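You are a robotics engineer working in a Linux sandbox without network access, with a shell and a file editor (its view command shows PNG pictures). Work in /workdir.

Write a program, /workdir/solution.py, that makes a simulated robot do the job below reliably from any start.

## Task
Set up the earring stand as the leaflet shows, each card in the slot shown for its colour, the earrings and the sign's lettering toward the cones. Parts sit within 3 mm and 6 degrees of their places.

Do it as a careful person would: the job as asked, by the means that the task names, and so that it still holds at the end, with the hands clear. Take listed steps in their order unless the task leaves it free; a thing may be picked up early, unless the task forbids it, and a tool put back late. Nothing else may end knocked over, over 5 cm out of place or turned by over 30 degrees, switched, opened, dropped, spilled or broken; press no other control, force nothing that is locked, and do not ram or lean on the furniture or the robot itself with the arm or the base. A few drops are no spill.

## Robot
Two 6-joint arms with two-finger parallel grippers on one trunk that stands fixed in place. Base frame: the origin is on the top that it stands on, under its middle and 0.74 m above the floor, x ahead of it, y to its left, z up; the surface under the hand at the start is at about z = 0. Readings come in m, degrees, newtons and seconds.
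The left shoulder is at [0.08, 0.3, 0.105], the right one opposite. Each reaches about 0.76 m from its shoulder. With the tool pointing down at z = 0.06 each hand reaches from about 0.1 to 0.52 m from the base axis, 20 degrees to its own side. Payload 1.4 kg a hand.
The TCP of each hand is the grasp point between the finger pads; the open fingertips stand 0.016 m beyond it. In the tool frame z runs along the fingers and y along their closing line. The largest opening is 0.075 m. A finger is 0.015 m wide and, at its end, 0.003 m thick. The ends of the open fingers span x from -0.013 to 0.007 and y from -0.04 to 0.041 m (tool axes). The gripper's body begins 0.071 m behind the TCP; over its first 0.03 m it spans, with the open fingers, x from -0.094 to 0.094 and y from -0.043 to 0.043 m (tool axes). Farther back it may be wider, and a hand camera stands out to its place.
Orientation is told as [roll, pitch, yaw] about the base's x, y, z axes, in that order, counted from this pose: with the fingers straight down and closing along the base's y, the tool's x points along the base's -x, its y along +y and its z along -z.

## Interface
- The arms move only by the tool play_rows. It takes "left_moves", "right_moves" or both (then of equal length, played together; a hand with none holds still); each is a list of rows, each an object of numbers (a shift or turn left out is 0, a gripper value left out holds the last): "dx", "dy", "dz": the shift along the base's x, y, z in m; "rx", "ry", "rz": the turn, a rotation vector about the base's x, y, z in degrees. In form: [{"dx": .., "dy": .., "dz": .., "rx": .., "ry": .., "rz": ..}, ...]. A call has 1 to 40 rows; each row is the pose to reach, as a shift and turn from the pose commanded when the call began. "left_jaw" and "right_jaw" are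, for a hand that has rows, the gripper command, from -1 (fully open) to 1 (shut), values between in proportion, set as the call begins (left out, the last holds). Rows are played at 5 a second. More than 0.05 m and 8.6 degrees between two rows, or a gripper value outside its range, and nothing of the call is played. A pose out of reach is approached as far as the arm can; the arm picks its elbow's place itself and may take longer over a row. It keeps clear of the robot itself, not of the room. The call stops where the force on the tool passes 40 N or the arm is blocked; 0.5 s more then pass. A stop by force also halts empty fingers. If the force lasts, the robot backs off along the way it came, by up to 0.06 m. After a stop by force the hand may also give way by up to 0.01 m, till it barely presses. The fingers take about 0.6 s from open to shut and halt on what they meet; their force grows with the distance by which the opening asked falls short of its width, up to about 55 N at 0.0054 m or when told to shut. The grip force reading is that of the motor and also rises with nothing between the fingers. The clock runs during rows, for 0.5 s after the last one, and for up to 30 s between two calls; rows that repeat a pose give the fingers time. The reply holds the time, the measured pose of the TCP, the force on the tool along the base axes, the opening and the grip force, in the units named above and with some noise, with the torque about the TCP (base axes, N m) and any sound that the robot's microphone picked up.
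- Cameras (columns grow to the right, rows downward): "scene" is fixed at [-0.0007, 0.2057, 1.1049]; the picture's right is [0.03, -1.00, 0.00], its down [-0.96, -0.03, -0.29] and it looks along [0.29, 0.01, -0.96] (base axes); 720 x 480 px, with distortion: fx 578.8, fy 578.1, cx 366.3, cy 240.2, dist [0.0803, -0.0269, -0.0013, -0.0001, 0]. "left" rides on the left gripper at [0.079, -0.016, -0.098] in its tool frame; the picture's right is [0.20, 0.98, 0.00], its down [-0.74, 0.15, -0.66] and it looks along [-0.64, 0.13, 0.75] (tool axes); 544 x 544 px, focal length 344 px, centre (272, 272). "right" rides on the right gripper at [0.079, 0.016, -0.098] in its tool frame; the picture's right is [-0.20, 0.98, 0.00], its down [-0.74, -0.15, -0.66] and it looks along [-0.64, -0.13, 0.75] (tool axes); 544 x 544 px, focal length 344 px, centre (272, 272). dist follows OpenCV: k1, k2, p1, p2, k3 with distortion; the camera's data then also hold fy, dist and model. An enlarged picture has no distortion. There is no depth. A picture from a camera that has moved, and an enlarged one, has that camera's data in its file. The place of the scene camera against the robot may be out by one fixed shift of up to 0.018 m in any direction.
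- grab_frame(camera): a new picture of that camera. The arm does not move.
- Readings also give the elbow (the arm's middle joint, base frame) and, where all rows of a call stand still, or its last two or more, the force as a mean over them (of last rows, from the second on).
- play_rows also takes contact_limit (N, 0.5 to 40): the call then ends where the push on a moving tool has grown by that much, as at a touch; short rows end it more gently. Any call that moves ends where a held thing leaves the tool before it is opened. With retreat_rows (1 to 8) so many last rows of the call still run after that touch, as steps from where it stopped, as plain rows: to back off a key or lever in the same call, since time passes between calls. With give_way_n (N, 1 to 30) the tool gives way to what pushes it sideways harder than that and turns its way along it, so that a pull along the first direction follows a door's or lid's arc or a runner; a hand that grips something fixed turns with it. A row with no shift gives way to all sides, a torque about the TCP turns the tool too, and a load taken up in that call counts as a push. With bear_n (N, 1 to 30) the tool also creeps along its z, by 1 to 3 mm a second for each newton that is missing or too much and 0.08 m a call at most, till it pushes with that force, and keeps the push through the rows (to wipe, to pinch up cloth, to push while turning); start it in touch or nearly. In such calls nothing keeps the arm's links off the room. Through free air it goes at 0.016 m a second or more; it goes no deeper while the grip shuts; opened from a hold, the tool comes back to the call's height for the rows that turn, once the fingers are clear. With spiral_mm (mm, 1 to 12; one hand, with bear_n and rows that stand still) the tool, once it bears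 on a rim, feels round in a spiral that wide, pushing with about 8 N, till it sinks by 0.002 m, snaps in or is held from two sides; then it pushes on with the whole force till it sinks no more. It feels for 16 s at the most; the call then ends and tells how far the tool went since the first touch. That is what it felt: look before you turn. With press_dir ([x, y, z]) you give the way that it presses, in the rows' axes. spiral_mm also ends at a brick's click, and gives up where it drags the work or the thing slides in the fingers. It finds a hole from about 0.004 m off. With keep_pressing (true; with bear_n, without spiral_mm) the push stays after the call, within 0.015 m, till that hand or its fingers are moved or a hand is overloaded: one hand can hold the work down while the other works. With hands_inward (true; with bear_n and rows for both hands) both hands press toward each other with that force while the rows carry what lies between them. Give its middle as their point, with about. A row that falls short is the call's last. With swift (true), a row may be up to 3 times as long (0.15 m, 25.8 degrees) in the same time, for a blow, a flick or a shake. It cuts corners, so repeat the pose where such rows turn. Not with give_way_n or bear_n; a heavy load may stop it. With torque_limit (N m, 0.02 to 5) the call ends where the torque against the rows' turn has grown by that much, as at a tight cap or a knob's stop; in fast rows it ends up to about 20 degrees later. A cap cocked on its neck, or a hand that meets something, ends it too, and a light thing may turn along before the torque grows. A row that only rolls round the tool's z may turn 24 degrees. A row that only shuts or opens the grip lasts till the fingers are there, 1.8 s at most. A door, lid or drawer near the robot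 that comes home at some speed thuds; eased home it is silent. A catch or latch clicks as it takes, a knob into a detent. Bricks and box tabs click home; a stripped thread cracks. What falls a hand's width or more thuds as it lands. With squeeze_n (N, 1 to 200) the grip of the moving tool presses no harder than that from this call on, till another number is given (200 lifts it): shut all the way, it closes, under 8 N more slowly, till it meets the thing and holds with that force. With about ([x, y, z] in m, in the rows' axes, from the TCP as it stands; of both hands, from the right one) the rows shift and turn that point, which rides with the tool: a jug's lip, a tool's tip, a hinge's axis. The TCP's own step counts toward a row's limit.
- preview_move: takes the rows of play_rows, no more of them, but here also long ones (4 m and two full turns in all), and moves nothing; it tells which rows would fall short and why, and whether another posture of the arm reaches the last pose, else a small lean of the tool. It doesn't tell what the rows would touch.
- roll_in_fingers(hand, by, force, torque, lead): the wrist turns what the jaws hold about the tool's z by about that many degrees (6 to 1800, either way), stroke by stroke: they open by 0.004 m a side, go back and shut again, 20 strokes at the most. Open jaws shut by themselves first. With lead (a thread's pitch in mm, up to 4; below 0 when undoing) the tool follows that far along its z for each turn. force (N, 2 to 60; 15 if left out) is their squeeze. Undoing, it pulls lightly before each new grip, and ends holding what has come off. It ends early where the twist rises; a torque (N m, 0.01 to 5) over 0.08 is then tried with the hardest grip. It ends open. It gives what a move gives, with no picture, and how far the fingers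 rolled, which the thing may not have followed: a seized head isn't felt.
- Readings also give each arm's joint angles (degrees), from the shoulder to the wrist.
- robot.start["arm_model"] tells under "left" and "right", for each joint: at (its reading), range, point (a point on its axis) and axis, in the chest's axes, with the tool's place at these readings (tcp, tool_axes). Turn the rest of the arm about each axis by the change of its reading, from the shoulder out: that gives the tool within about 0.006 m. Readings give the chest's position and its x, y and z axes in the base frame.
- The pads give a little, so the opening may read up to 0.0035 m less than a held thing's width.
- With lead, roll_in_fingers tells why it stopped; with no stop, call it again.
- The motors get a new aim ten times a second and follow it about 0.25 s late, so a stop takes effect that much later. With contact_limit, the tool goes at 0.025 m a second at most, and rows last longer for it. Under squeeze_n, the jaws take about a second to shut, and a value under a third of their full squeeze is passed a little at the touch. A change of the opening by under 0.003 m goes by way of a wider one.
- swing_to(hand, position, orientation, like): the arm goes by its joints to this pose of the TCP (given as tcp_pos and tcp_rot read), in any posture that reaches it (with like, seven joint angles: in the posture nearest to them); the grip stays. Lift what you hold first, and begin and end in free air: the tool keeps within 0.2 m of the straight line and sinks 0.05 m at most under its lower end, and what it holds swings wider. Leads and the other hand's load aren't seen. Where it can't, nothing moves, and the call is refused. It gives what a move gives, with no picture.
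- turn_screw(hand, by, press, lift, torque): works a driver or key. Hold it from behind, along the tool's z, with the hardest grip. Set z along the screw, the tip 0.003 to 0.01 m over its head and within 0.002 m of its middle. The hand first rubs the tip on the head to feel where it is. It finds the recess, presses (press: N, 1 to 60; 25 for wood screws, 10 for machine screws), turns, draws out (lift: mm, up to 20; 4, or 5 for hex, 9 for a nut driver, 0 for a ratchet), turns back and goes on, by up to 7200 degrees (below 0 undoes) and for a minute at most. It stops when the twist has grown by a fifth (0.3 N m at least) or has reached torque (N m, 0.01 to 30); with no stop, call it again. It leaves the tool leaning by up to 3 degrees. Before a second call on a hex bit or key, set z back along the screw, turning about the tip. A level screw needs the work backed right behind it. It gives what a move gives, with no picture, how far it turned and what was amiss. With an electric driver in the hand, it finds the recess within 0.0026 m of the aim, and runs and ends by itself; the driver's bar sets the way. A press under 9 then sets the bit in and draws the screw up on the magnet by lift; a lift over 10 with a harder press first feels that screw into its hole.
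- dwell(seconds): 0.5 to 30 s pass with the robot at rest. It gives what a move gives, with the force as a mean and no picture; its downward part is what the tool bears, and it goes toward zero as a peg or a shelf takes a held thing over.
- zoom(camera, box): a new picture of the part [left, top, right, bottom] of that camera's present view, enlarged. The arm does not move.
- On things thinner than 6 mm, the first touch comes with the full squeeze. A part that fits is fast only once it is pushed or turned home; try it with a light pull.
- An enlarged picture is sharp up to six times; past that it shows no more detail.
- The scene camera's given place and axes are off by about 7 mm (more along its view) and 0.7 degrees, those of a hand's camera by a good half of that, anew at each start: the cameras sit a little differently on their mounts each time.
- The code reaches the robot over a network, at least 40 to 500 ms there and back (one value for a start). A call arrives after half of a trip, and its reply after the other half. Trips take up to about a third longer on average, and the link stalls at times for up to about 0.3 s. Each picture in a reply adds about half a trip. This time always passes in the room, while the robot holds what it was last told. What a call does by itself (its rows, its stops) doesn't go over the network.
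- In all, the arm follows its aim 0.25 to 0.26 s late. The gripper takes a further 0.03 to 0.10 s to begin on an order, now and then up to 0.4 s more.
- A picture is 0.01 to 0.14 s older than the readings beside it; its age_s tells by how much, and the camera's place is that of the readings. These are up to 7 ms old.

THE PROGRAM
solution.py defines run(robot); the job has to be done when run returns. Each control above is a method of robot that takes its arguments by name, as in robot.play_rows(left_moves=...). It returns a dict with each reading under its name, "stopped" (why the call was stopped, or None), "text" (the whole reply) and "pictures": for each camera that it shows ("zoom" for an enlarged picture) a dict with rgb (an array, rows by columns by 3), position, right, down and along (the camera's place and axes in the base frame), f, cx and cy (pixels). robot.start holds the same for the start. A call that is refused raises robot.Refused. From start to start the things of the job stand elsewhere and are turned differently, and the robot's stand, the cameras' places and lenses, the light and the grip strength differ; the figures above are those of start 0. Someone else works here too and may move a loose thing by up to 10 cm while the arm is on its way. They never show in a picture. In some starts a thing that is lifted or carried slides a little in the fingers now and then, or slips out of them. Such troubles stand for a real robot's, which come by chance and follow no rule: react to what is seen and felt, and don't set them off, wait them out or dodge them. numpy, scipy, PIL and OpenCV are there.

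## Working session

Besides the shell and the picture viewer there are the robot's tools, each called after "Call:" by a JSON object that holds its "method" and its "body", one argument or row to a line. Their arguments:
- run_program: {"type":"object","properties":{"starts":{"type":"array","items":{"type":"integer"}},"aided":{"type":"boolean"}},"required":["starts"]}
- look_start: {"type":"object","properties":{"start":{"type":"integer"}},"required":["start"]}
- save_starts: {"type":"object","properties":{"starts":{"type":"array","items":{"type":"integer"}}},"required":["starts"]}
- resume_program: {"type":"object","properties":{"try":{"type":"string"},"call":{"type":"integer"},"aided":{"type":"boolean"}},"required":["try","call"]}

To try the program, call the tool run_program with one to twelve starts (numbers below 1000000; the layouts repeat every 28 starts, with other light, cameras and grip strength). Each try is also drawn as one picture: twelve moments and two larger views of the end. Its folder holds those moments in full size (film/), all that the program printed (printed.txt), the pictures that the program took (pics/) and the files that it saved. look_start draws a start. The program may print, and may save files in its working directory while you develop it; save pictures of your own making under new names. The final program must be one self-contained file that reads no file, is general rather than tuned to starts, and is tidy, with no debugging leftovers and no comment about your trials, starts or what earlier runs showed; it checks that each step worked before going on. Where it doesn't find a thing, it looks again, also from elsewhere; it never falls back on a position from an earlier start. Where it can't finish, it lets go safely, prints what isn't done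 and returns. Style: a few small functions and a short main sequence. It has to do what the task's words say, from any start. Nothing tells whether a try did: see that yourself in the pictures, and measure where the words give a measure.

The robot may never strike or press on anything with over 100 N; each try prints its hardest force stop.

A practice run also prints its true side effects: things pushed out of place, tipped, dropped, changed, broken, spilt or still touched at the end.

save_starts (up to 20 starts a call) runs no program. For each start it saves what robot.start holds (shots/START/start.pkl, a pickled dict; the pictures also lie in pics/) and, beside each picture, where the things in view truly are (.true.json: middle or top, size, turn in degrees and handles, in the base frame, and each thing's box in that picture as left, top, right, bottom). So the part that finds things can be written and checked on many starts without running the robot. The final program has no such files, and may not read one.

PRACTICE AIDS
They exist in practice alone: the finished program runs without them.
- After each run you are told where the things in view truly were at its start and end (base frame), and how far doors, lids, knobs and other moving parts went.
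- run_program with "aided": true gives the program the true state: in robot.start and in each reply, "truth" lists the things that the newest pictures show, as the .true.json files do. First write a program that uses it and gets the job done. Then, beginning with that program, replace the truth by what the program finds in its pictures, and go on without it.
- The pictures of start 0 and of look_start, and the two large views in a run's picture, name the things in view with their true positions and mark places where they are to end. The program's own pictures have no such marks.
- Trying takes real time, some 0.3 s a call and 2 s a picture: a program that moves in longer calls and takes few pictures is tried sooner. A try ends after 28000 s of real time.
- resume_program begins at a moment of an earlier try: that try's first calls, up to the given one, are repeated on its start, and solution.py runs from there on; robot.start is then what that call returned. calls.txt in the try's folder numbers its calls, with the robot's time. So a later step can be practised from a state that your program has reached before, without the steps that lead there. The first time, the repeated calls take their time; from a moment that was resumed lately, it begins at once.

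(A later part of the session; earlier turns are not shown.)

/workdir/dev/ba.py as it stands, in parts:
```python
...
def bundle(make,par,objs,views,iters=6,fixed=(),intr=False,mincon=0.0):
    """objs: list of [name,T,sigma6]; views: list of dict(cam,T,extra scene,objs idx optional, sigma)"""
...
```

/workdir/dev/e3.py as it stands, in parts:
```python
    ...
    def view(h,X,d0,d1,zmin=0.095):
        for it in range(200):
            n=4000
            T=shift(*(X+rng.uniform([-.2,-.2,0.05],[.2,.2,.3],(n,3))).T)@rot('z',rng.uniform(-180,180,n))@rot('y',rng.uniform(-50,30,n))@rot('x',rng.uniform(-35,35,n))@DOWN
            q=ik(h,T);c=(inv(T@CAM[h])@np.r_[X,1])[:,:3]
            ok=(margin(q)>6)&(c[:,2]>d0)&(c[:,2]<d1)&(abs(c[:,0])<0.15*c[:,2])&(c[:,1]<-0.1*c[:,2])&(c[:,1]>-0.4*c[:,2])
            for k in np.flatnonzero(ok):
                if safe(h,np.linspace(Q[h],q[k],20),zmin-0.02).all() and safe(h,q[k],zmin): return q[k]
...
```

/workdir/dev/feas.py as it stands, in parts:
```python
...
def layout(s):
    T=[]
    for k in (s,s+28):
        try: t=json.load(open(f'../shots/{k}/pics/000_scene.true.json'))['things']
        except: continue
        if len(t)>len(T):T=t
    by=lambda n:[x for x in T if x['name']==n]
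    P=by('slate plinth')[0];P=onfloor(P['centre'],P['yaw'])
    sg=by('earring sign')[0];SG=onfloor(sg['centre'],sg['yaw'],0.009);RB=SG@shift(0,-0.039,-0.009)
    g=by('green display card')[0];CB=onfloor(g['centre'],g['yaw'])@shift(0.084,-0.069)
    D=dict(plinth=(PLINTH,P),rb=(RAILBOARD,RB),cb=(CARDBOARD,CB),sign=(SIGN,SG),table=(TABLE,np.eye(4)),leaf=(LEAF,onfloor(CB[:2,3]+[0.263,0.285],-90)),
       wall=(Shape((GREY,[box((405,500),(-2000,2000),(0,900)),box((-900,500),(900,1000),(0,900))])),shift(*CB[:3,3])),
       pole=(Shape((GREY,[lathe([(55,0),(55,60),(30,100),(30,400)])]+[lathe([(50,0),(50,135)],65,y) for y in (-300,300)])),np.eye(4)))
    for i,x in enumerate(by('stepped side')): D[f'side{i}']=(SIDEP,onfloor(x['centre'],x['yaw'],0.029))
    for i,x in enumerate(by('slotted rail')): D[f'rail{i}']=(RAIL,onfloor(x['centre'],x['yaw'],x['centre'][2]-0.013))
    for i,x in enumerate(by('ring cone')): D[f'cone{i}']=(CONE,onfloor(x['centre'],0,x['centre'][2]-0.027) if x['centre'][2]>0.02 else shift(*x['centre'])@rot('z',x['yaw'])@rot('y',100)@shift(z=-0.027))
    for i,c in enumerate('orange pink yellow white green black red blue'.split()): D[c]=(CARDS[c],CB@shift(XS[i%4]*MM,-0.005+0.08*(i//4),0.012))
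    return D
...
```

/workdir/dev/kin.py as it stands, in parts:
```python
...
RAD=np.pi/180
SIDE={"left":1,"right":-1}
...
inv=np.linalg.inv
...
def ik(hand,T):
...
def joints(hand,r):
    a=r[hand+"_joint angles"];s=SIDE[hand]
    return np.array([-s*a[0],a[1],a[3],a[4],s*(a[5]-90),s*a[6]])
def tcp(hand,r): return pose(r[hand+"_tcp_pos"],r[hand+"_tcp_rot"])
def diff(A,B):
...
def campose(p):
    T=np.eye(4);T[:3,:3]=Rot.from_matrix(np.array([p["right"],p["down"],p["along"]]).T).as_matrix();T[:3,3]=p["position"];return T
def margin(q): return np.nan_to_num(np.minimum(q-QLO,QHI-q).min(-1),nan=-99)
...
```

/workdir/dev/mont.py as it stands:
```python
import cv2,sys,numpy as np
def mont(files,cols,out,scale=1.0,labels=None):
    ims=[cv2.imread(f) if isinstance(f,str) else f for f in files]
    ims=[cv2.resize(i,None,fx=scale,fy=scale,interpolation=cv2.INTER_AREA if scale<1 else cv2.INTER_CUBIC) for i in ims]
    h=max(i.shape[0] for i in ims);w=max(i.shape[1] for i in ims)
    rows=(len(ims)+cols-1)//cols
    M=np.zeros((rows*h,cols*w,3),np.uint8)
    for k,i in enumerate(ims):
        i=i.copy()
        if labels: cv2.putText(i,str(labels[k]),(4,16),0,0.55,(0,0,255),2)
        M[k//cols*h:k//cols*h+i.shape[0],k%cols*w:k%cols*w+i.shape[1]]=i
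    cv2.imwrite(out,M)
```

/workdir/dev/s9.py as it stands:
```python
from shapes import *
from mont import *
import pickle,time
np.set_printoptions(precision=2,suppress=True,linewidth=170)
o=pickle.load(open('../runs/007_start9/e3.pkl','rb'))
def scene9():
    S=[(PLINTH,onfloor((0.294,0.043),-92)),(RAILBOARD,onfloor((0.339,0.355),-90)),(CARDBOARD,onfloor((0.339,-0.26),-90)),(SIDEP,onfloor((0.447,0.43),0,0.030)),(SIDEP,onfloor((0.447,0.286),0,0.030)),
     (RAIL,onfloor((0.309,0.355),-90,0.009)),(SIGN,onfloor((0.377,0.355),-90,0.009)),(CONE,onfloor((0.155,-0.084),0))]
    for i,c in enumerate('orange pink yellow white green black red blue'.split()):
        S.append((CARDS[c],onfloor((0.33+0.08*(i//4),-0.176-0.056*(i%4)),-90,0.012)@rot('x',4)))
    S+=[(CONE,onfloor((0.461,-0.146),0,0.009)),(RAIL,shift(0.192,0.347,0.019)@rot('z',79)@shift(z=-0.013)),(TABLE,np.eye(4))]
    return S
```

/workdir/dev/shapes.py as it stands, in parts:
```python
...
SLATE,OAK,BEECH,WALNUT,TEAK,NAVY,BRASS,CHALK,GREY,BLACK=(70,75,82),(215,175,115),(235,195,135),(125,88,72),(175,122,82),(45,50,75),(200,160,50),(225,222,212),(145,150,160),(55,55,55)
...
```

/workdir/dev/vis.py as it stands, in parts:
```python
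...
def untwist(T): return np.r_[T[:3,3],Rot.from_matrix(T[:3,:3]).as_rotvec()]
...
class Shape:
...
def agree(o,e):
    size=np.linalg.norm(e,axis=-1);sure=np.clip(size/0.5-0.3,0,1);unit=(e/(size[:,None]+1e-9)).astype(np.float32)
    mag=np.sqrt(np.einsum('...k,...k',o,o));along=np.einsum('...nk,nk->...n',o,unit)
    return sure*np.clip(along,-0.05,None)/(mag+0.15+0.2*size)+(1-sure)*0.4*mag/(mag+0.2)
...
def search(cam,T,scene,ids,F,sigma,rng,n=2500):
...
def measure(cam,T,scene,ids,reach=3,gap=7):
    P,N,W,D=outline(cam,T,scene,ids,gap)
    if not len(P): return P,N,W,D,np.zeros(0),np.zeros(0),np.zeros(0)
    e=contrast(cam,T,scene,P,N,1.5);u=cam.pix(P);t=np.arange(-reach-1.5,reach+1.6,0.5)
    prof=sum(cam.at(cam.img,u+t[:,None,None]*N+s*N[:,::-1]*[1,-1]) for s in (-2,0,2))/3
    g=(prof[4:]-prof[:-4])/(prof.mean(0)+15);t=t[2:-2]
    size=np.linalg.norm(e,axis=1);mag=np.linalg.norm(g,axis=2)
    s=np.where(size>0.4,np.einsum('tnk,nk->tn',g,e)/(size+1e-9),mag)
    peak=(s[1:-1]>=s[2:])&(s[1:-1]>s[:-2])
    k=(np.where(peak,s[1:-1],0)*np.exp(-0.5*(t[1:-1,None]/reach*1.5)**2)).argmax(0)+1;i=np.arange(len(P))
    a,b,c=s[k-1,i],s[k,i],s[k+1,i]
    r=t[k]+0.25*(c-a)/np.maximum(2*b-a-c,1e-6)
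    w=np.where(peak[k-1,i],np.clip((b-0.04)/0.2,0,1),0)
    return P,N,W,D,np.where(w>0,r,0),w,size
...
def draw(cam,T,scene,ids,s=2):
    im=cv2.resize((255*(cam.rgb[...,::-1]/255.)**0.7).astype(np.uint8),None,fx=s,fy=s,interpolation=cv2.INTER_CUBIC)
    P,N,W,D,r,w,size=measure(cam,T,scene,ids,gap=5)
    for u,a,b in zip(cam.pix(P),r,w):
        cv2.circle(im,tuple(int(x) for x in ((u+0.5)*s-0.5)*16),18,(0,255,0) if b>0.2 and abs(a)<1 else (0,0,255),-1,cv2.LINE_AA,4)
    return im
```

View /workdir/v/a.png

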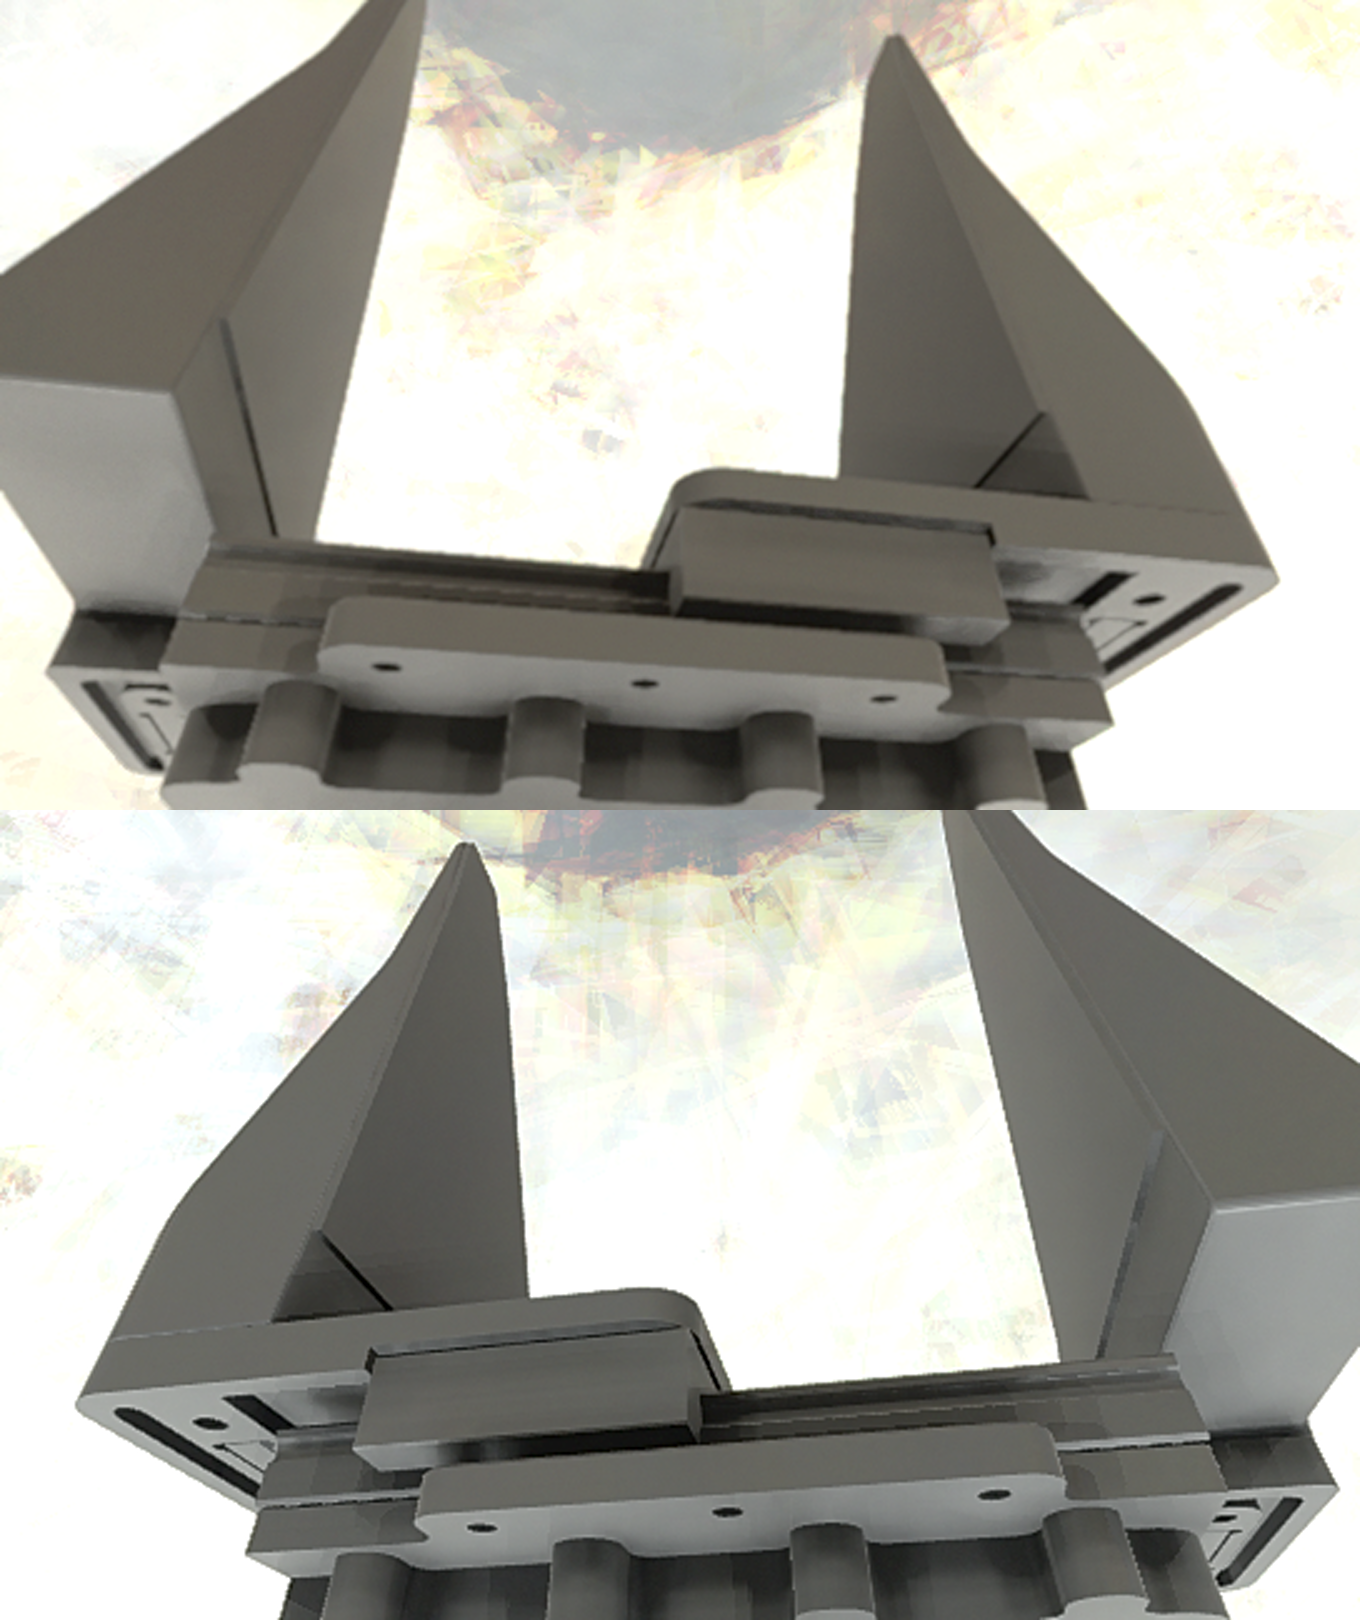

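```bash
cd /workdir/dev; export OMP_NUM_THREADS=1; cat > g2.py <<'E'
from ba import *
import pickle
PAR=dict(z0=16,z1=-2,z2=-25,z3=-45,z4=-57,b0=-6,b1=-20,b2=-45,b3=-75,b4=-95,f0=6.5,f4=7,t0=2.5,t1=5,t2=12,t3=21,t4=24,i0=0,i4=0,e0=-6,c0=-57,c1=-64,cy=-2)
def make(p):
    g=type('g',(),p)
    def sec(k,s):
        z=p['z%d'%k];u=(16-z)/73;f=g.f0+(g.f4-g.f0)*u;i=g.i0+(g.i4-g.i0)*u
        return [(x,s*(37.5+y),z) for x in (p['b%d'%k],f) for y in (i,p['t%d'%k])]
    return dict(hand=[(BLACK,[sec(k,s)+sec(k+1,s) for k in range(4) for s in (1,-1)])])
BACK=Shape((GREY,[box((-2000,2000),(-2000,2000),(300,310)),box((-410,-400),(-2000,2000),(-900,310))]))
BODY=Shape((BLACK,[box((-97,9),(-66,66),(-52,-88))]))
views=[]
for s in range(40):
    r=pickle.load(open(f'../shots/{s}/start.pkl','rb'))
    for h in SIDE:
        cam=Cam(r['pictures'][h]);T=inv(tcp(h,r))@cam.T
        if s<2: print(h,T[:3].round(5).tolist())
        views.append(dict(cam=cam,T=T,extra=lambda T:[(BACK,np.eye(4)),(BODY,np.eye(4))],sigma=[2.5]*3+[.4]*3))
par=dict(PAR);objs=[['hand',np.eye(4),[1e-3]*6]]
for rep in range(3):
    SH=Shape(*make(par)['hand'])
    for v in views:
        X,q,H=fit(v['cam'],v['T'],[(SH,np.eye(4))]+v['extra'](0),[0],v['T'],[2.5]*3+[.4]*3) if rep<2 else (np.eye(4),0,0)
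        v.setdefault('T0',v['T'].copy());v['T']=inv(X)@v['T']
    SH=bundle(make,par,objs,views,4,fixed=('e0','c0','c1','cy','z4'),mincon=0.4)['hand']
E=np.array([untwist(inv(v['T0'])@v['T'])/([MM]*3+[RAD]*3) for v in views])
print(E.mean(0),E.std(0),np.array([v['q'] for v in views]))
pickle.dump(par,open('g2.pkl','wb'))
mont([draw(v['cam'],v['T'],[(SH,np.eye(4))]+v['extra'](0),[0],1.5)[270:720] for v in views[:6]],2,'../v/a.png')
E
time python g2.py
```

```text
left [[0.20254, -0.7388, -0.64277, 0.07856], [0.97927, 0.15334, 0.13232, -0.01654], [0.00081, -0.65625, 0.75454, -0.09759]]
right [[-0.20394, -0.73772, -0.64356, 0.07931], [0.97898, -0.15357, -0.13418, 0.01707], [0.00015, -0.6574, 0.75354, -0.09783]]
left [[0.20267, -0.73819, -0.64342, 0.07916], [0.97925, 0.15231, 0.13371, -0.01577], [-0.0007, -0.65717, 0.75374, -0.09744]]
right [[-0.20186, -0.73807, -0.64382, 0.07786], [0.97941, -0.15221, -0.13258, 0.01618], [-0.00014, -0.65733, 0.7536, -0.09787]]
0 med 0.491 q 0.465 [0. 0. 0. 0.]
1 med 0.524 q 0.492 [0. 0. 0. 0.]
2 med 0.152 q 0.629 [0. 0. 0. 0.]
3 med 0.102 q 0.549 [0. 0. 0. 0.]
z0=9.60(1.35) z1=-15.27(1.06) z2=-23.31(1.10) z3=-50.53(0.98) b0=-1.76(1.03) b1=-24.68(1.31) b2=-30.39(1.35) b3=-67.08(4.02) b4=-95.00(5.00) f0=9.47(0.90) f4=9.28(0.88) t0=0.81(0.47) t1=5.31(0.52) t2=8.59(0.55) t3=20.09(0.76) t4=20.91(1.01) i0=-2.16(0.49) i4=0.65(0.50)
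0 med 0.09 q 0.546 [0. 0. 0. 0.]
1 med 0.142 q 0.543 [0. 0. 0. 0.]
2 med 0.119 q 0.551 [0. 0. 0. 0.]
3 med 0.097 q 0.552 [0. 0. 0. 0.]
z0=7.68(0.45) z1=-17.18(0.32) z2=-23.27(0.80) z3=-56.81(3.74) b0=-0.18(0.60) b1=-23.79(0.73) b2=-28.13(0.94) b3=-60.70(3.87) b4=-95.00(5.00) f0=10.62(0.53) f4=11.30(0.50) t0=0.14(0.24) t1=4.41(0.27) t2=6.82(0.41) t3=20.51(1.53) t4=20.99(0.38) i0=-2.97(0.25) i4=0.36(0.24)
0 med 0.098 q 0.551 [0. 0. 0. 0.]
1 med 0.108 q 0.554 [0. 0. 0. 0.]
2 med 0.112 q 0.491 [0. 0. 0. 0.]
3 med 0.097 q 0.511 [0. 0. 0. 0.]
z0=7.21(0.53) z1=-16.38(0.51) z2=-18.20(0.66) z3=-57.05(0.14) b0=0.41(0.62) b1=-22.75(0.81) b2=-23.51(0.87) b3=-56.99(1.34) b4=-95.00(5.00) f0=10.96(0.55) f4=11.50(0.52) t0=-0.03(0.26) t1=4.06(0.29) t2=4.48(0.36) t3=20.40(0.38) t4=21.18(0.38) i0=-3.19(0.27) i4=0.34(0.25)
[-0.26  0.22  0.28  0.02 -0.02 -0.01] [2.35 2.53 4.59 0.21 0.24 0.24] [0.52 0.54 0.48 0.54 0.53 0.52 0.55 0.52 0.46 0.55 0.52 0.52 0.49 0.51 0.51 0.53 0.48 0.54 0.5  0.52 0.47 0.52 0.53 0.51 0.5  0.52 0.52 0.5  0.46 0.54 0.51 0.54 0.41
 0.47 0.53 0.55 0.51 0.5  0.5  0.55 0.49 0.56 0.49 0.5  0.47 0.49 0.45 0.51 0.52 0.53 0.49 0.53 0.45 0.53 0.53 0.56 0.51 0.52 0.46 0.53 0.54 0.53 0.52 0.52 0.48 0.52
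 0.48 0.52 0.48 0.52 0.52 0.54 0.5  0.53 0.47 0.53 0.48 0.52 0.52 0.53]
real	1m9.082s
user	1m6.167s
sys	0m5.434s
```

View /workdir/v/a.png

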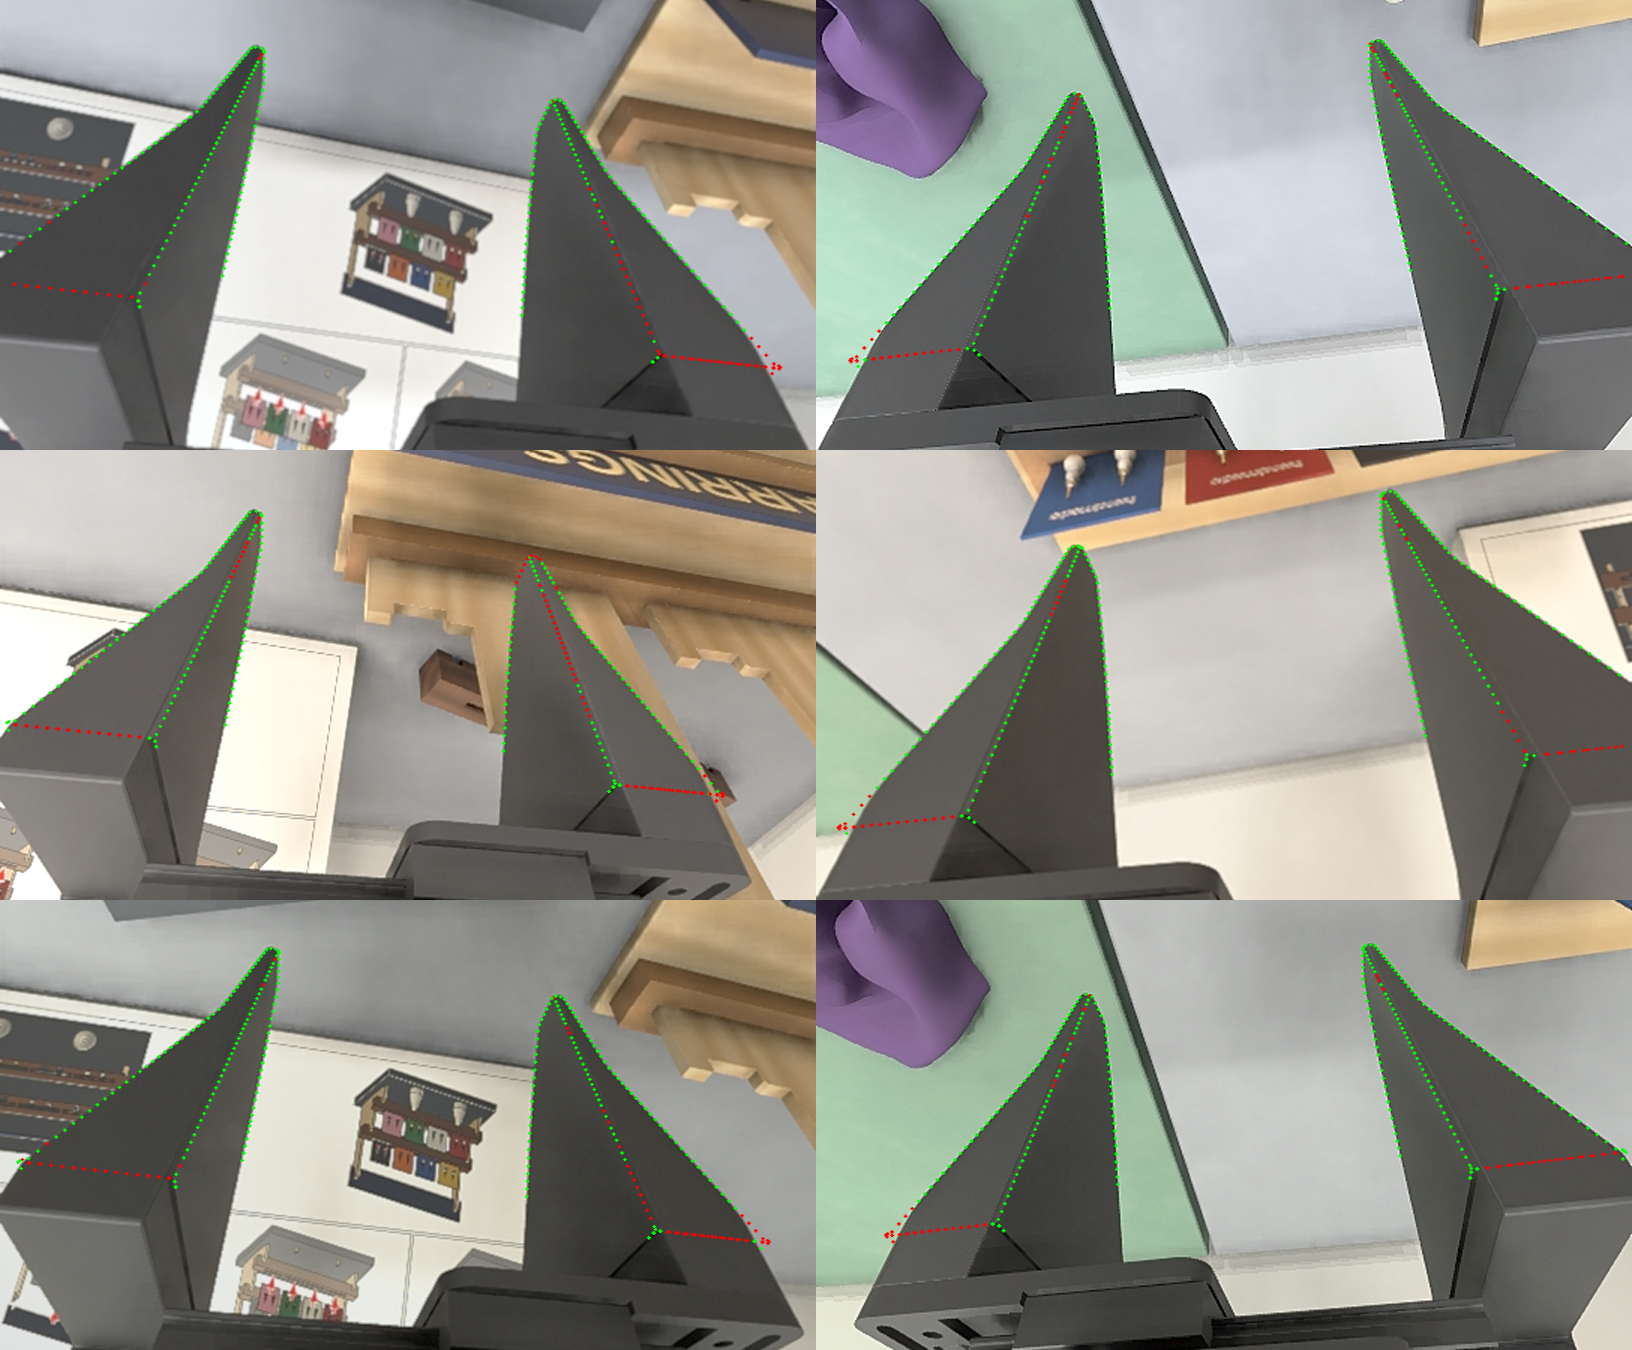

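```bash
cd /workdir/dev; export OMP_NUM_THREADS=1; cat > g1.py <<'E'
from s9 import *
for h in SIDE:
    M=np.array([untwist(inv(tcp(h,x[3]))@campose(x[4]))/([MM]*3+[RAD]*3) for x in o if x[0]==h and x[4] is not None]);print(h,M.mean(0),M.std(0))
    r=pickle.load(open(f'../shots/9/start.pkl','rb'));print(untwist(inv(tcp(h,r))@campose(r['pictures'][h]))/([MM]*3+[RAD]*3))
    M=[]
    for s in range(40):
        r=pickle.load(open(f'../shots/{s}/start.pkl','rb'));M.append(untwist(inv(tcp(h,r))@campose(r['pictures'][h]))/([MM]*3+[RAD]*3))
    print(np.mean(M,0),np.std(M,0))
E
python g1.py; sed -i "s/^PAR=.*/PAR=dict(z0=16,z1=-9.5,z2=-15,z3=-48,z4=-57,b0=-6,b1=-31,b2=-36,b3=-68,b4=-85,f0=6,f4=7,t0=3,t1=7.2,t2=9,t3=21.5,t4=22,i0=0,i4=0,e0=-6,c0=-57,c1=-64,cy=-2)/; s/fixed=('e0','c0','c1','cy','z4')/fixed=('e0','c0','c1','cy','z4','i0','i4','b4')/; s/sigma=\[2.5\]\*3+\[.4\]\*3/sigma=[3]*3+[.4]*3/; s/if s<2.*//" g2.py; python g2.py
```

```text
left [ 78.73 -16.65 -97.59 -34.35 -27.92  74.73] [0.34 0.32 0.23 0.04 0.04 0.03]
[ 79.01 -16.4  -97.54 -34.38 -27.97  74.72]
[ 78.56 -16.32 -97.54 -34.35 -27.97  74.71] [0.35 0.33 0.17 0.07 0.05 0.06]
right [ 78.38  16.18 -97.53 -29.51 -36.25  96.83] [0.46 0.7  0.22 0.05 0.05 0.04]
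[ 77.86  17.07 -97.84 -29.5  -36.18  96.88]
[ 78.77  16.5  -97.73 -29.5  -36.25  96.83] [0.73 0.55 0.38 0.07 0.06 0.05]
0 med 0.384 q 0.48 [0. 0. 0. 0.]
1 med 0.147 q 0.601 [0. 0. 0. 0.]
2 med 0.145 q 0.538 [0. 0. 0. 0.]
3 med 0.098 q 0.597 [0. 0. 0. 0.]
z0=15.26(0.34) z1=-11.06(0.66) z2=-13.41(0.78) z3=-49.06(0.63) b0=-5.89(0.36) b1=-26.59(0.54) b2=-27.68(0.59) b3=-53.71(0.93) f0=5.98(0.35) f4=7.67(0.41) t0=2.63(0.04) t1=6.89(0.12) t2=7.46(0.30) t3=21.49(0.28) t4=21.27(2.62)
0 med 0.088 q 0.595 [0. 0. 0. 0.]
1 med 0.14 q 0.604 [0. 0. 0. 0.]
2 med 0.136 q 0.532 [0. 0. 0. 0.]
3 med 0.1 q 0.595 [0. 0. 0. 0.]
z0=15.25(0.34) z1=-1.20(1.10) z2=-13.03(0.39) z3=-50.87(2.26) b0=-5.33(0.36) b1=-19.16(0.86) b2=-27.20(0.37) b3=-54.35(1.71) f0=6.14(0.35) f4=8.26(0.40) t0=2.57(0.05) t1=5.15(0.18) t2=7.04(0.08) t3=21.68(0.89) t4=22.55(4.10)
0 med 0.089 q 0.596 [0. 0. 0. 0.]
1 med 0.122 q 0.535 [0. 0. 0. 0.]
2 med 0.125 q 0.523 [0. 0. 0. 0.]
3 med 0.095 q 0.521 [0. 0. 0. 0.]
z0=15.32(0.34) z1=1.72(0.83) z2=-13.05(0.38) z3=-50.93(3.91) b0=-4.93(0.37) b1=-17.00(0.67) b2=-27.14(0.36) b3=-54.35(2.82) f0=6.21(0.35) f4=8.49(0.40) t0=2.51(0.05) t1=4.65(0.12) t2=6.95(0.07) t3=21.52(1.47) t4=22.55(5.00)
[-0.28  0.07  0.05  0.02 -0.02 -0.01] [1.92 2.61 4.86 0.22 0.14 0.26] [0.54 0.55 0.5  0.55 0.53 0.53 0.54 0.54 0.48 0.54 0.51 0.54 0.5  0.54 0.52 0.53 0.5  0.54 0.51 0.54 0.49 0.55 0.54 0.53 0.51 0.53 0.52 0.53 0.46 0.55 0.5  0.55 0.46
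 0.48 0.53 0.54 0.51 0.53 0.51 0.55 0.5  0.55 0.52 0.53 0.45 0.5  0.46 0.52 0.53 0.53 0.47 0.54 0.45 0.54 0.54 0.55 0.53 0.54 0.47 0.53 0.54 0.54 0.55 0.54 0.47 0.53
 0.54 0.53 0.5  0.53 0.52 0.53 0.51 0.55 0.48 0.55 0.49 0.53 0.53 0.54]
```

```bash
cd /workdir/dev; export OMP_NUM_THREADS=1; cat > g1.py <<'E'
from s9 import *
for h in SIDE:
    X=[x for x in o if x[0]==h and x[4] is not None]
    A=[];b=[]
    for i,x in enumerate(X):
        T=tcp(h,x[3]);M=inv(T)@campose(x[4])
        if i%4==0: print(h,x[1],M[:3,3]*1e3,(ik(h,T)-joints(h,x[3])))
        A.append(np.c_[T[:3,:3],np.eye(3)]);b.append((campose(x[4])[:3,3]-T[:3,3])*1e3)
    A=np.vstack(A);b=np.concatenate(b);s=np.linalg.lstsq(A,b,rcond=None)[0];print(s,(A@s-b).std())
E
python g1.py
```

```text
left plinth [ 77.81 -16.24 -98.05] [ 0.04 -0.06  0.11 -0.1  -0.03 -0.05]
left plinth [ 78.   -16.52 -98.24] [-0.   -0.04  0.02  0.04 -0.04  0.01]
left plinth [ 78.3  -16.44 -97.4 ] [-0.07 -0.03  0.05 -0.07 -0.02  0.06]
left plinth [ 78.12 -16.59 -97.59] [ 0.02  0.01  0.06 -0.01 -0.03 -0.02]
left plinth [ 79.4  -15.93 -97.45] [ 0.06  0.    0.06  0.02 -0.02  0.05]
left plinth [ 77.91 -16.45 -97.59] [ 0.05 -0.01 -0.01  0.04  0.02  0.05]
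left fine [ 78.6  -16.69 -97.56] [-0.03 -0.09  0.14 -0.05  0.05  0.04]
left fine [ 78.82 -16.71 -97.63] [-0.03  0.    0.05 -0.05  0.    0.06]
left fine [ 78.72 -17.03 -97.62] [ 0.09 -0.11  0.07 -0.05  0.01 -0.08]
left fine [ 79.01 -16.7  -97.57] [ 0.01  0.04  0.05  0.01  0.03 -0.  ]
left fine [ 78.92 -16.96 -97.69] [ 0.01 -0.07  0.04 -0.07  0.01 -0.08]
left fine [ 78.84 -16.69 -97.74] [-0.01 -0.02 -0.    0.02  0.01  0.04]
left fine [ 78.75 -16.6  -97.09] [-0.08 -0.05  0.07 -0.02  0.04 -0.01]
left fine [ 78.87 -17.03 -97.76] [ 0.01  0.    0.05 -0.05 -0.02 -0.  ]
left fine [ 78.76 -16.84 -97.6 ] [ 0.05 -0.07  0.08 -0.   -0.01 -0.04]
left fine [ 78.93 -16.97 -97.53] [ 0.07  0.03 -0.05  0.02 -0.03 -0.06]
left fine [ 78.84 -16.46 -97.62] [ 0.   -0.1   0.03 -0.03 -0.02  0.11]
left parts [ 78.76 -16.53 -97.91] [-0.04 -0.03  0.04 -0.01 -0.07 -0.  ]
left parts [ 78.9  -16.65 -98.05] [-0.02  0.04  0.03 -0.05  0.02  0.04]
[ 78.58 -16.23 -97.8   -0.52  -0.26  -0.29] 0.1665780286111689
right plinth [ 78.43  15.56 -97.59] [ 0.01  0.06 -0.04  0.03 -0.   -0.09]
right plinth [ 77.8   16.49 -97.64] [ 0.01 -0.02  0.02  0.06 -0.01  0.01]
right plinth [ 78.79  15.34 -97.47] [-0.   -0.07  0.06 -0.09  0.02  0.06]
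right plinth [ 77.83  15.98 -97.3 ] [-0.03  0.02  0.   -0.01  0.1   0.01]
right cards [ 79.26  17.17 -97.48] [ 0.02 -0.1   0.14 -0.07  0.08 -0.  ]
[ 78.65  16.3  -97.82   0.69   0.62  -0.03] 0.15288445540396794
```

```bash
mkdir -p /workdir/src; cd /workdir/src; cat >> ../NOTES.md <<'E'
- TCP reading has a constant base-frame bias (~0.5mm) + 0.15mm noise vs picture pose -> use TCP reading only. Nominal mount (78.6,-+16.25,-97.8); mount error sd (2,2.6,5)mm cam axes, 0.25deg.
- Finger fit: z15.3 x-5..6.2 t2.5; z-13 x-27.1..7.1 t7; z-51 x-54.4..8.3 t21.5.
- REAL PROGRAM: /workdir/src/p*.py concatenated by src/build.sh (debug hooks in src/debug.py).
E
cat > p1_geometry.py <<'E'
"""Sets up the earring stand.

A Kalman filter holds the poses of all things and the errors of the arms and cameras; it is fed by
matching the things' edges in pictures. Each part is found, picked up, passed to the other hand
where needed, felt into its seat and checked there.
Lengths are in m and angles in degrees, except that shapes and spreads are written in mm.
"""
from collections import namedtuple

import cv2
import numpy as np
from scipy.linalg import block_diag
from scipy.sparse.csgraph import dijkstra
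from scipy.spatial import ConvexHull
from scipy.spatial.distance import cdist
from scipy.spatial.transform import Rotation

MM, RAD = 1e-3, np.pi / 180
UNITS = np.array([MM, MM, MM, RAD, RAD, RAD])
EYE = np.eye(4)
inv, norm = np.linalg.inv, np.linalg.norm
rng = np.random.default_rng(0)


class Trouble(Exception):
    """A step didn't go as planned."""


# ---------------------------------------------------------------- geometry

def shift(x=0, y=0, z=0):
    x, y, z = np.broadcast_arrays(x, y, z)
    T = np.zeros(x.shape + (4, 4)) + EYE
    T[..., 0, 3], T[..., 1, 3], T[..., 2, 3] = x, y, z
    return T


def rot(axis, degrees):
    angle = np.asarray(degrees, float) * RAD
    i, j = {"x": (1, 2), "y": (2, 0), "z": (0, 1)}[axis]
    T = np.zeros(angle.shape + (4, 4)) + EYE
    T[..., i, i] = T[..., j, j] = np.cos(angle)
    T[..., j, i], T[..., i, j] = np.sin(angle), -np.sin(angle)
    return T


def twist(v):
    """The pose given by a shift and a rotation vector in radians."""
    T = shift(v[..., 0], v[..., 1], v[..., 2])
    T[..., :3, :3] = Rotation.from_rotvec(v[..., 3:]).as_matrix()
    return T


def change(A, B):
    """The shift and rotation vector, in the outer axes, that lead from pose A to pose B."""
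    turn = Rotation.from_matrix(B[..., :3, :3] @ np.swapaxes(A[..., :3, :3], -1, -2))
    return np.concatenate([B[..., :3, 3] - A[..., :3, 3], turn.as_rotvec()], -1)


def changed(A, v):
    """Pose A after a change as above."""
    return shift(*A[:3, 3]) @ twist(v) @ shift(*-A[:3, 3]) @ A


def apply(T, points):
    return points @ np.swapaxes(T[..., :3, :3], -1, -2) + T[..., None, :3, 3]


def adjoint(T):
    """Carries a small motion from the axes of T to the outer axes."""
    R = T[:3, :3]
    return np.block([[R, np.cross(T[:3, 3], R.T).T], [0 * R, R]])


def box(xs, ys, zs):
    return np.array([(x, y, z) for x in xs for y in ys for z in zs], float)


def span(middle, width):
    return middle - width / 2, middle + width / 2


def lathe(profile, x=0, y=0, sides=16):
    angles = np.arange(sides) * 2 * np.pi / sides
    return np.array([(x + r * np.cos(a), y + r * np.sin(a), z) for r, z in profile for a in angles])


def carve(block, *cuts):
    """The boxes that are left of a block when the cuts are taken out."""
    pieces = [np.array(block, float)]
    for cut in np.array(cuts, float):
        rest = []
        for piece in pieces:
            if (piece[:, 0] >= cut[:, 1]).any() or (piece[:, 1] <= cut[:, 0]).any():
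                rest.append(piece)
                continue
            for axis in (2, 1, 0):
                for end in (0, 1):
                    if (cut[axis, end] - piece[axis, end]) * (1 - 2 * end) > 0:
                        rest.append(piece.copy())
                        rest[-1][axis, 1 - end] = piece[axis, end] = cut[axis, end]
        pieces = rest
    return [box(*piece) for piece in pieces]


class Shape:
    """A union of convex pieces, given as (colour, pieces); those without colour are only rough."""

    def __init__(self, *groups):
        planes, colours, edges, corners, self.starts = [], [], [], [], []
        for colour, pieces in groups:
            for points in pieces:
                points = np.array(points, float) * MM
                hull = ConvexHull(points)
                faces, normals = np.unique(hull.equations.round(6) + 0.0, axis=0), hull.equations[:, :3]
                self.starts.append(len(planes))
                planes += list(faces)
                colours += [colour or (np.nan,) * 3] * len(faces)
                corners += list(points)
                edges += [[*points[np.delete(hull.simplices[i], k)], normals[i], normals[j]]
                          for (i, k), j in np.ndenumerate(hull.neighbors)
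                          if colour and j > i and normals[i] @ normals[j] < 0.9999]
        self.planes, self.colours = np.array(planes, np.float32), np.array(colours, float)
        self.edges, self.corners = np.reshape(edges, (-1, 4, 3)), np.array(corners)
        self.piece = np.searchsorted(self.starts, np.arange(len(planes)), "right") - 1
        self.low, self.high = self.corners.min(0), self.corners.max(0)
        self.middle, self.colour = (self.low + self.high) / 2, groups[0][0]

    def distance(self, points):
        """A lower bound of each point's distance from the shape; below 0 inside."""
        heights = self.planes[:, :3] @ points.T.astype(np.float32) + self.planes[:, 3:]
        return np.maximum.reduceat(heights, self.starts).min(0)

    def filling(self, step):
        """Points that fill the shape, about a step apart."""
        grid = box(*[np.linspace(a, b, int((b - a) / step) + 2) for a, b in zip(self.low, self.high)])
        points = np.vstack([self.corners, grid[self.distance(grid) < 1e-5]])
        return points[np.unique((points / step * 2).round(), axis=0, return_index=True)[1]]

    def cast(self, origin, rays):
        """How far each ray goes till it meets the shape, and the face that it meets."""
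        depth, face = np.full(len(rays), np.inf), np.zeros(len(rays), int)
        with np.errstate(all="ignore"):
            a, b = (self.low - origin) / rays, (self.high - origin) / rays
            near = np.maximum(np.minimum(a, b).max(1), 0) <= np.maximum(a, b).min(1)
            if near.any():
                slope = self.planes[:, :3] @ rays[near].T.astype(np.float32) + np.float32(1e-12)
                hit = -(self.planes @ np.r_[origin, 1]).astype(np.float32)[:, None] / slope
                front = np.where(slope < 0, hit, -np.inf)
                enter = np.maximum.reduceat(front, self.starts)
                leave = np.minimum.reduceat(np.where(slope > 0, hit, np.inf), self.starts)
                enter[(enter > leave) | (enter < 0)] = np.inf
                depth[near] = enter.min(0)
                face[near] = np.where(self.piece[:, None] == enter.argmin(0), front, -np.inf).argmax(0)
        return depth, face

E
cat > p2_kit.py <<'E'

# ---------------------------------------------------------------- the kit

SLATE, OAK, BEECH, WALNUT = (70, 75, 82), (215, 175, 115), (235, 195, 135), (125, 88, 72)
TEAK, NAVY, BRASS, CHALK = (175, 122, 82), (45, 50, 75), (200, 160, 50), (225, 222, 212)
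GREY, BLACK = (145, 150, 160), (55, 55, 55)
CARD_COLOURS = {"yellow": (220, 190, 40), "blue": (40, 85, 165), "orange": (230, 115, 45), "black": (45, 45, 45),
                "red": (175, 45, 45), "white": (235, 232, 222), "green": (50, 125, 60), "pink": (235, 150, 190)}
ALL = (-999, 999)
CARD_X, SIDE_X, PEG_X = (-84, -28, 28, 84), (-120, 120), (-56, 56)
TOP = 2.5

PLINTH = Shape((SLATE, carve((span(0, 280), span(0, 184), (TOP, 22)),
                             *[(span(x, 7), span(20, 91), (3, 22)) for x in SIDE_X])),
               (BRASS, [lathe([(3, 22), (3, 36)], x, -66, 12) for x in PEG_X]))
SIDE = Shape((OAK, carve((span(0, 6), span(0, 122), (0, 183)),
                         (ALL, (-61, 35.2), (88, 183)), (ALL, (-61, -14.5), (38, 183)),
                         (ALL, span(10, 23.5), (80, 183)), (ALL, span(-38, 23.5), (30, 183)),
                         (ALL, span(48, 5.2), (163.5, 183))) + [box(span(0, 6), span(0, 89), (-18, 0))]))
RAIL = Shape((WALNUT, carve((span(0, 270), span(0, 22), (0, 26)),
                            *[(span(x, 7.5), ALL, (0, 7)) for x in SIDE_X],
                            *[(span(x, 51), span(0, 4.4), (14, 26)) for x in CARD_X])))
SIGN = Shape((NAVY, carve((span(0, 270), span(0, 4), (0, 48)), *[(span(x, 7.5), ALL, (0, 8)) for x in SIDE_X])))
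CONE = Shape((CHALK, [lathe([(14, 0), (14, 15), (4, 54)], sides=20)]))
CARDS = {name: Shape((colour, [box(span(0, 48), span(0, 1.5), (0, 64))]),
                     (None, [box(span(x, 8), (-8, -0.75), (17, 38)) for x in (-10, 10)]))
         for name, colour in CARD_COLOURS.items()}
BOARD = box(span(0, 260), span(0, 260), (TOP, 9))
PART_BOARD = Shape((BEECH, [BOARD]),
                   (TEAK, [box(span(0, 280), span(109, 28), (9, 27))]
                    + [box(span(0, 140), span(y, 9.5), (9, 20)) for y in (31.75, 46.25)]))
CARD_BOARD = Shape((BEECH, [BOARD]),
                   *[(TEAK, carve((span(0, 241), span(y, 22), (9, 23)),
                                  *[(span(x, 50.5), span(y, 3.8), (12, 23)) for x in CARD_X])) for y in (-5, 75)])
LEAFLET = Shape((CHALK, [[(x, y + t, z) for x in (-220, 220) for y, z in ((-70, 0), (70, 266)) for t in (0, 3)]]))
TABLE = Shape((GREY, [box((-300, 1000), (-1200, 1200), (-30, TOP))]))

E
cat > p3_world.py <<'E'

# ---------------------------------------------------------------- what is known

class Belief:
    """The small errors of all poses, with their covariance."""

    def __init__(self):
        self.x, self.cov = np.zeros(0), np.zeros((0, 0))

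    def add(self, spread):
        self.x = np.r_[self.x, np.zeros(len(spread))]
        self.cov = block_diag(self.cov, np.diag(np.square(spread)))
        return slice(len(self.x) - len(spread), len(self.x))

    def fade(self, block, keep, spread):
        """Keeps a share of what is known about a block, and adds new doubt to it."""
        self.x[block] *= keep
        self.cov[block] *= keep
        self.cov[:, block] *= keep
        self.cov[block, block] += np.diag(np.square(spread))

    def root(self):
        values, vectors = np.linalg.eigh(self.cov)
        return (vectors * np.sqrt(abs(values)))[:, values > 1e-12]


class Thing:
    """Something whose pose is known, more or less, against a parent: another thing, an arm or the room."""

    def __init__(self, belief, name, shape=None):
        self.belief, self.name, self.shape = belief, name, shape
        self.block = belief.add(np.zeros(6))
        self.parent = self.pivot = self.rest = None
        self.seen = False

    def put(self, parent, pivot, spread, rest=EYE):
        """Its pose becomes parent, pivot, an error of that spread, rest."""
        self.parent, self.pivot, self.rest, self.seen = parent, pivot, rest, False
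        self.belief.fade(self.block, 0, spread * UNITS)
        return self

    def doubt(self, spread):
        self.belief.fade(self.block, 1, spread * UNITS)

    def frame(self):
        return (self.parent.pose() if self.parent else EYE) @ self.pivot

    def pose(self):
        return self.frame() @ twist(self.belief.x[self.block]) @ self.rest

    def motion(self):
        """How the thing moves in the room with each of the belief's errors."""
        M = self.parent.motion() if self.parent else np.zeros((6, len(self.belief.x)))
        M[:, self.block] += adjoint(self.frame() @ shift(*self.belief.x[self.block][:3]))
        return M


DOWN = np.diag([-1.0, 1, -1, 1])
UPPER_ARM, FOREARM, WRIST, TOOL = 0.264, 0.2523, 0.074, shift(0.044, 0, 0.1662)
JOINT_AXES = (2, 1, 1, 1, 0, 2)
JOINT_LOW, JOINT_HIGH = np.array([-148, -88, 2, -88, -88, -118]), np.array([148, 118, 175, 88, 88, 118])
MASSES = ((1, (0, 0, 0.13), 1.3), (2, (0.13, 0, 0), 0.9), (3, (0, 0, -0.04), 0.7), (5, (0, 0, -0.07), 0.9))
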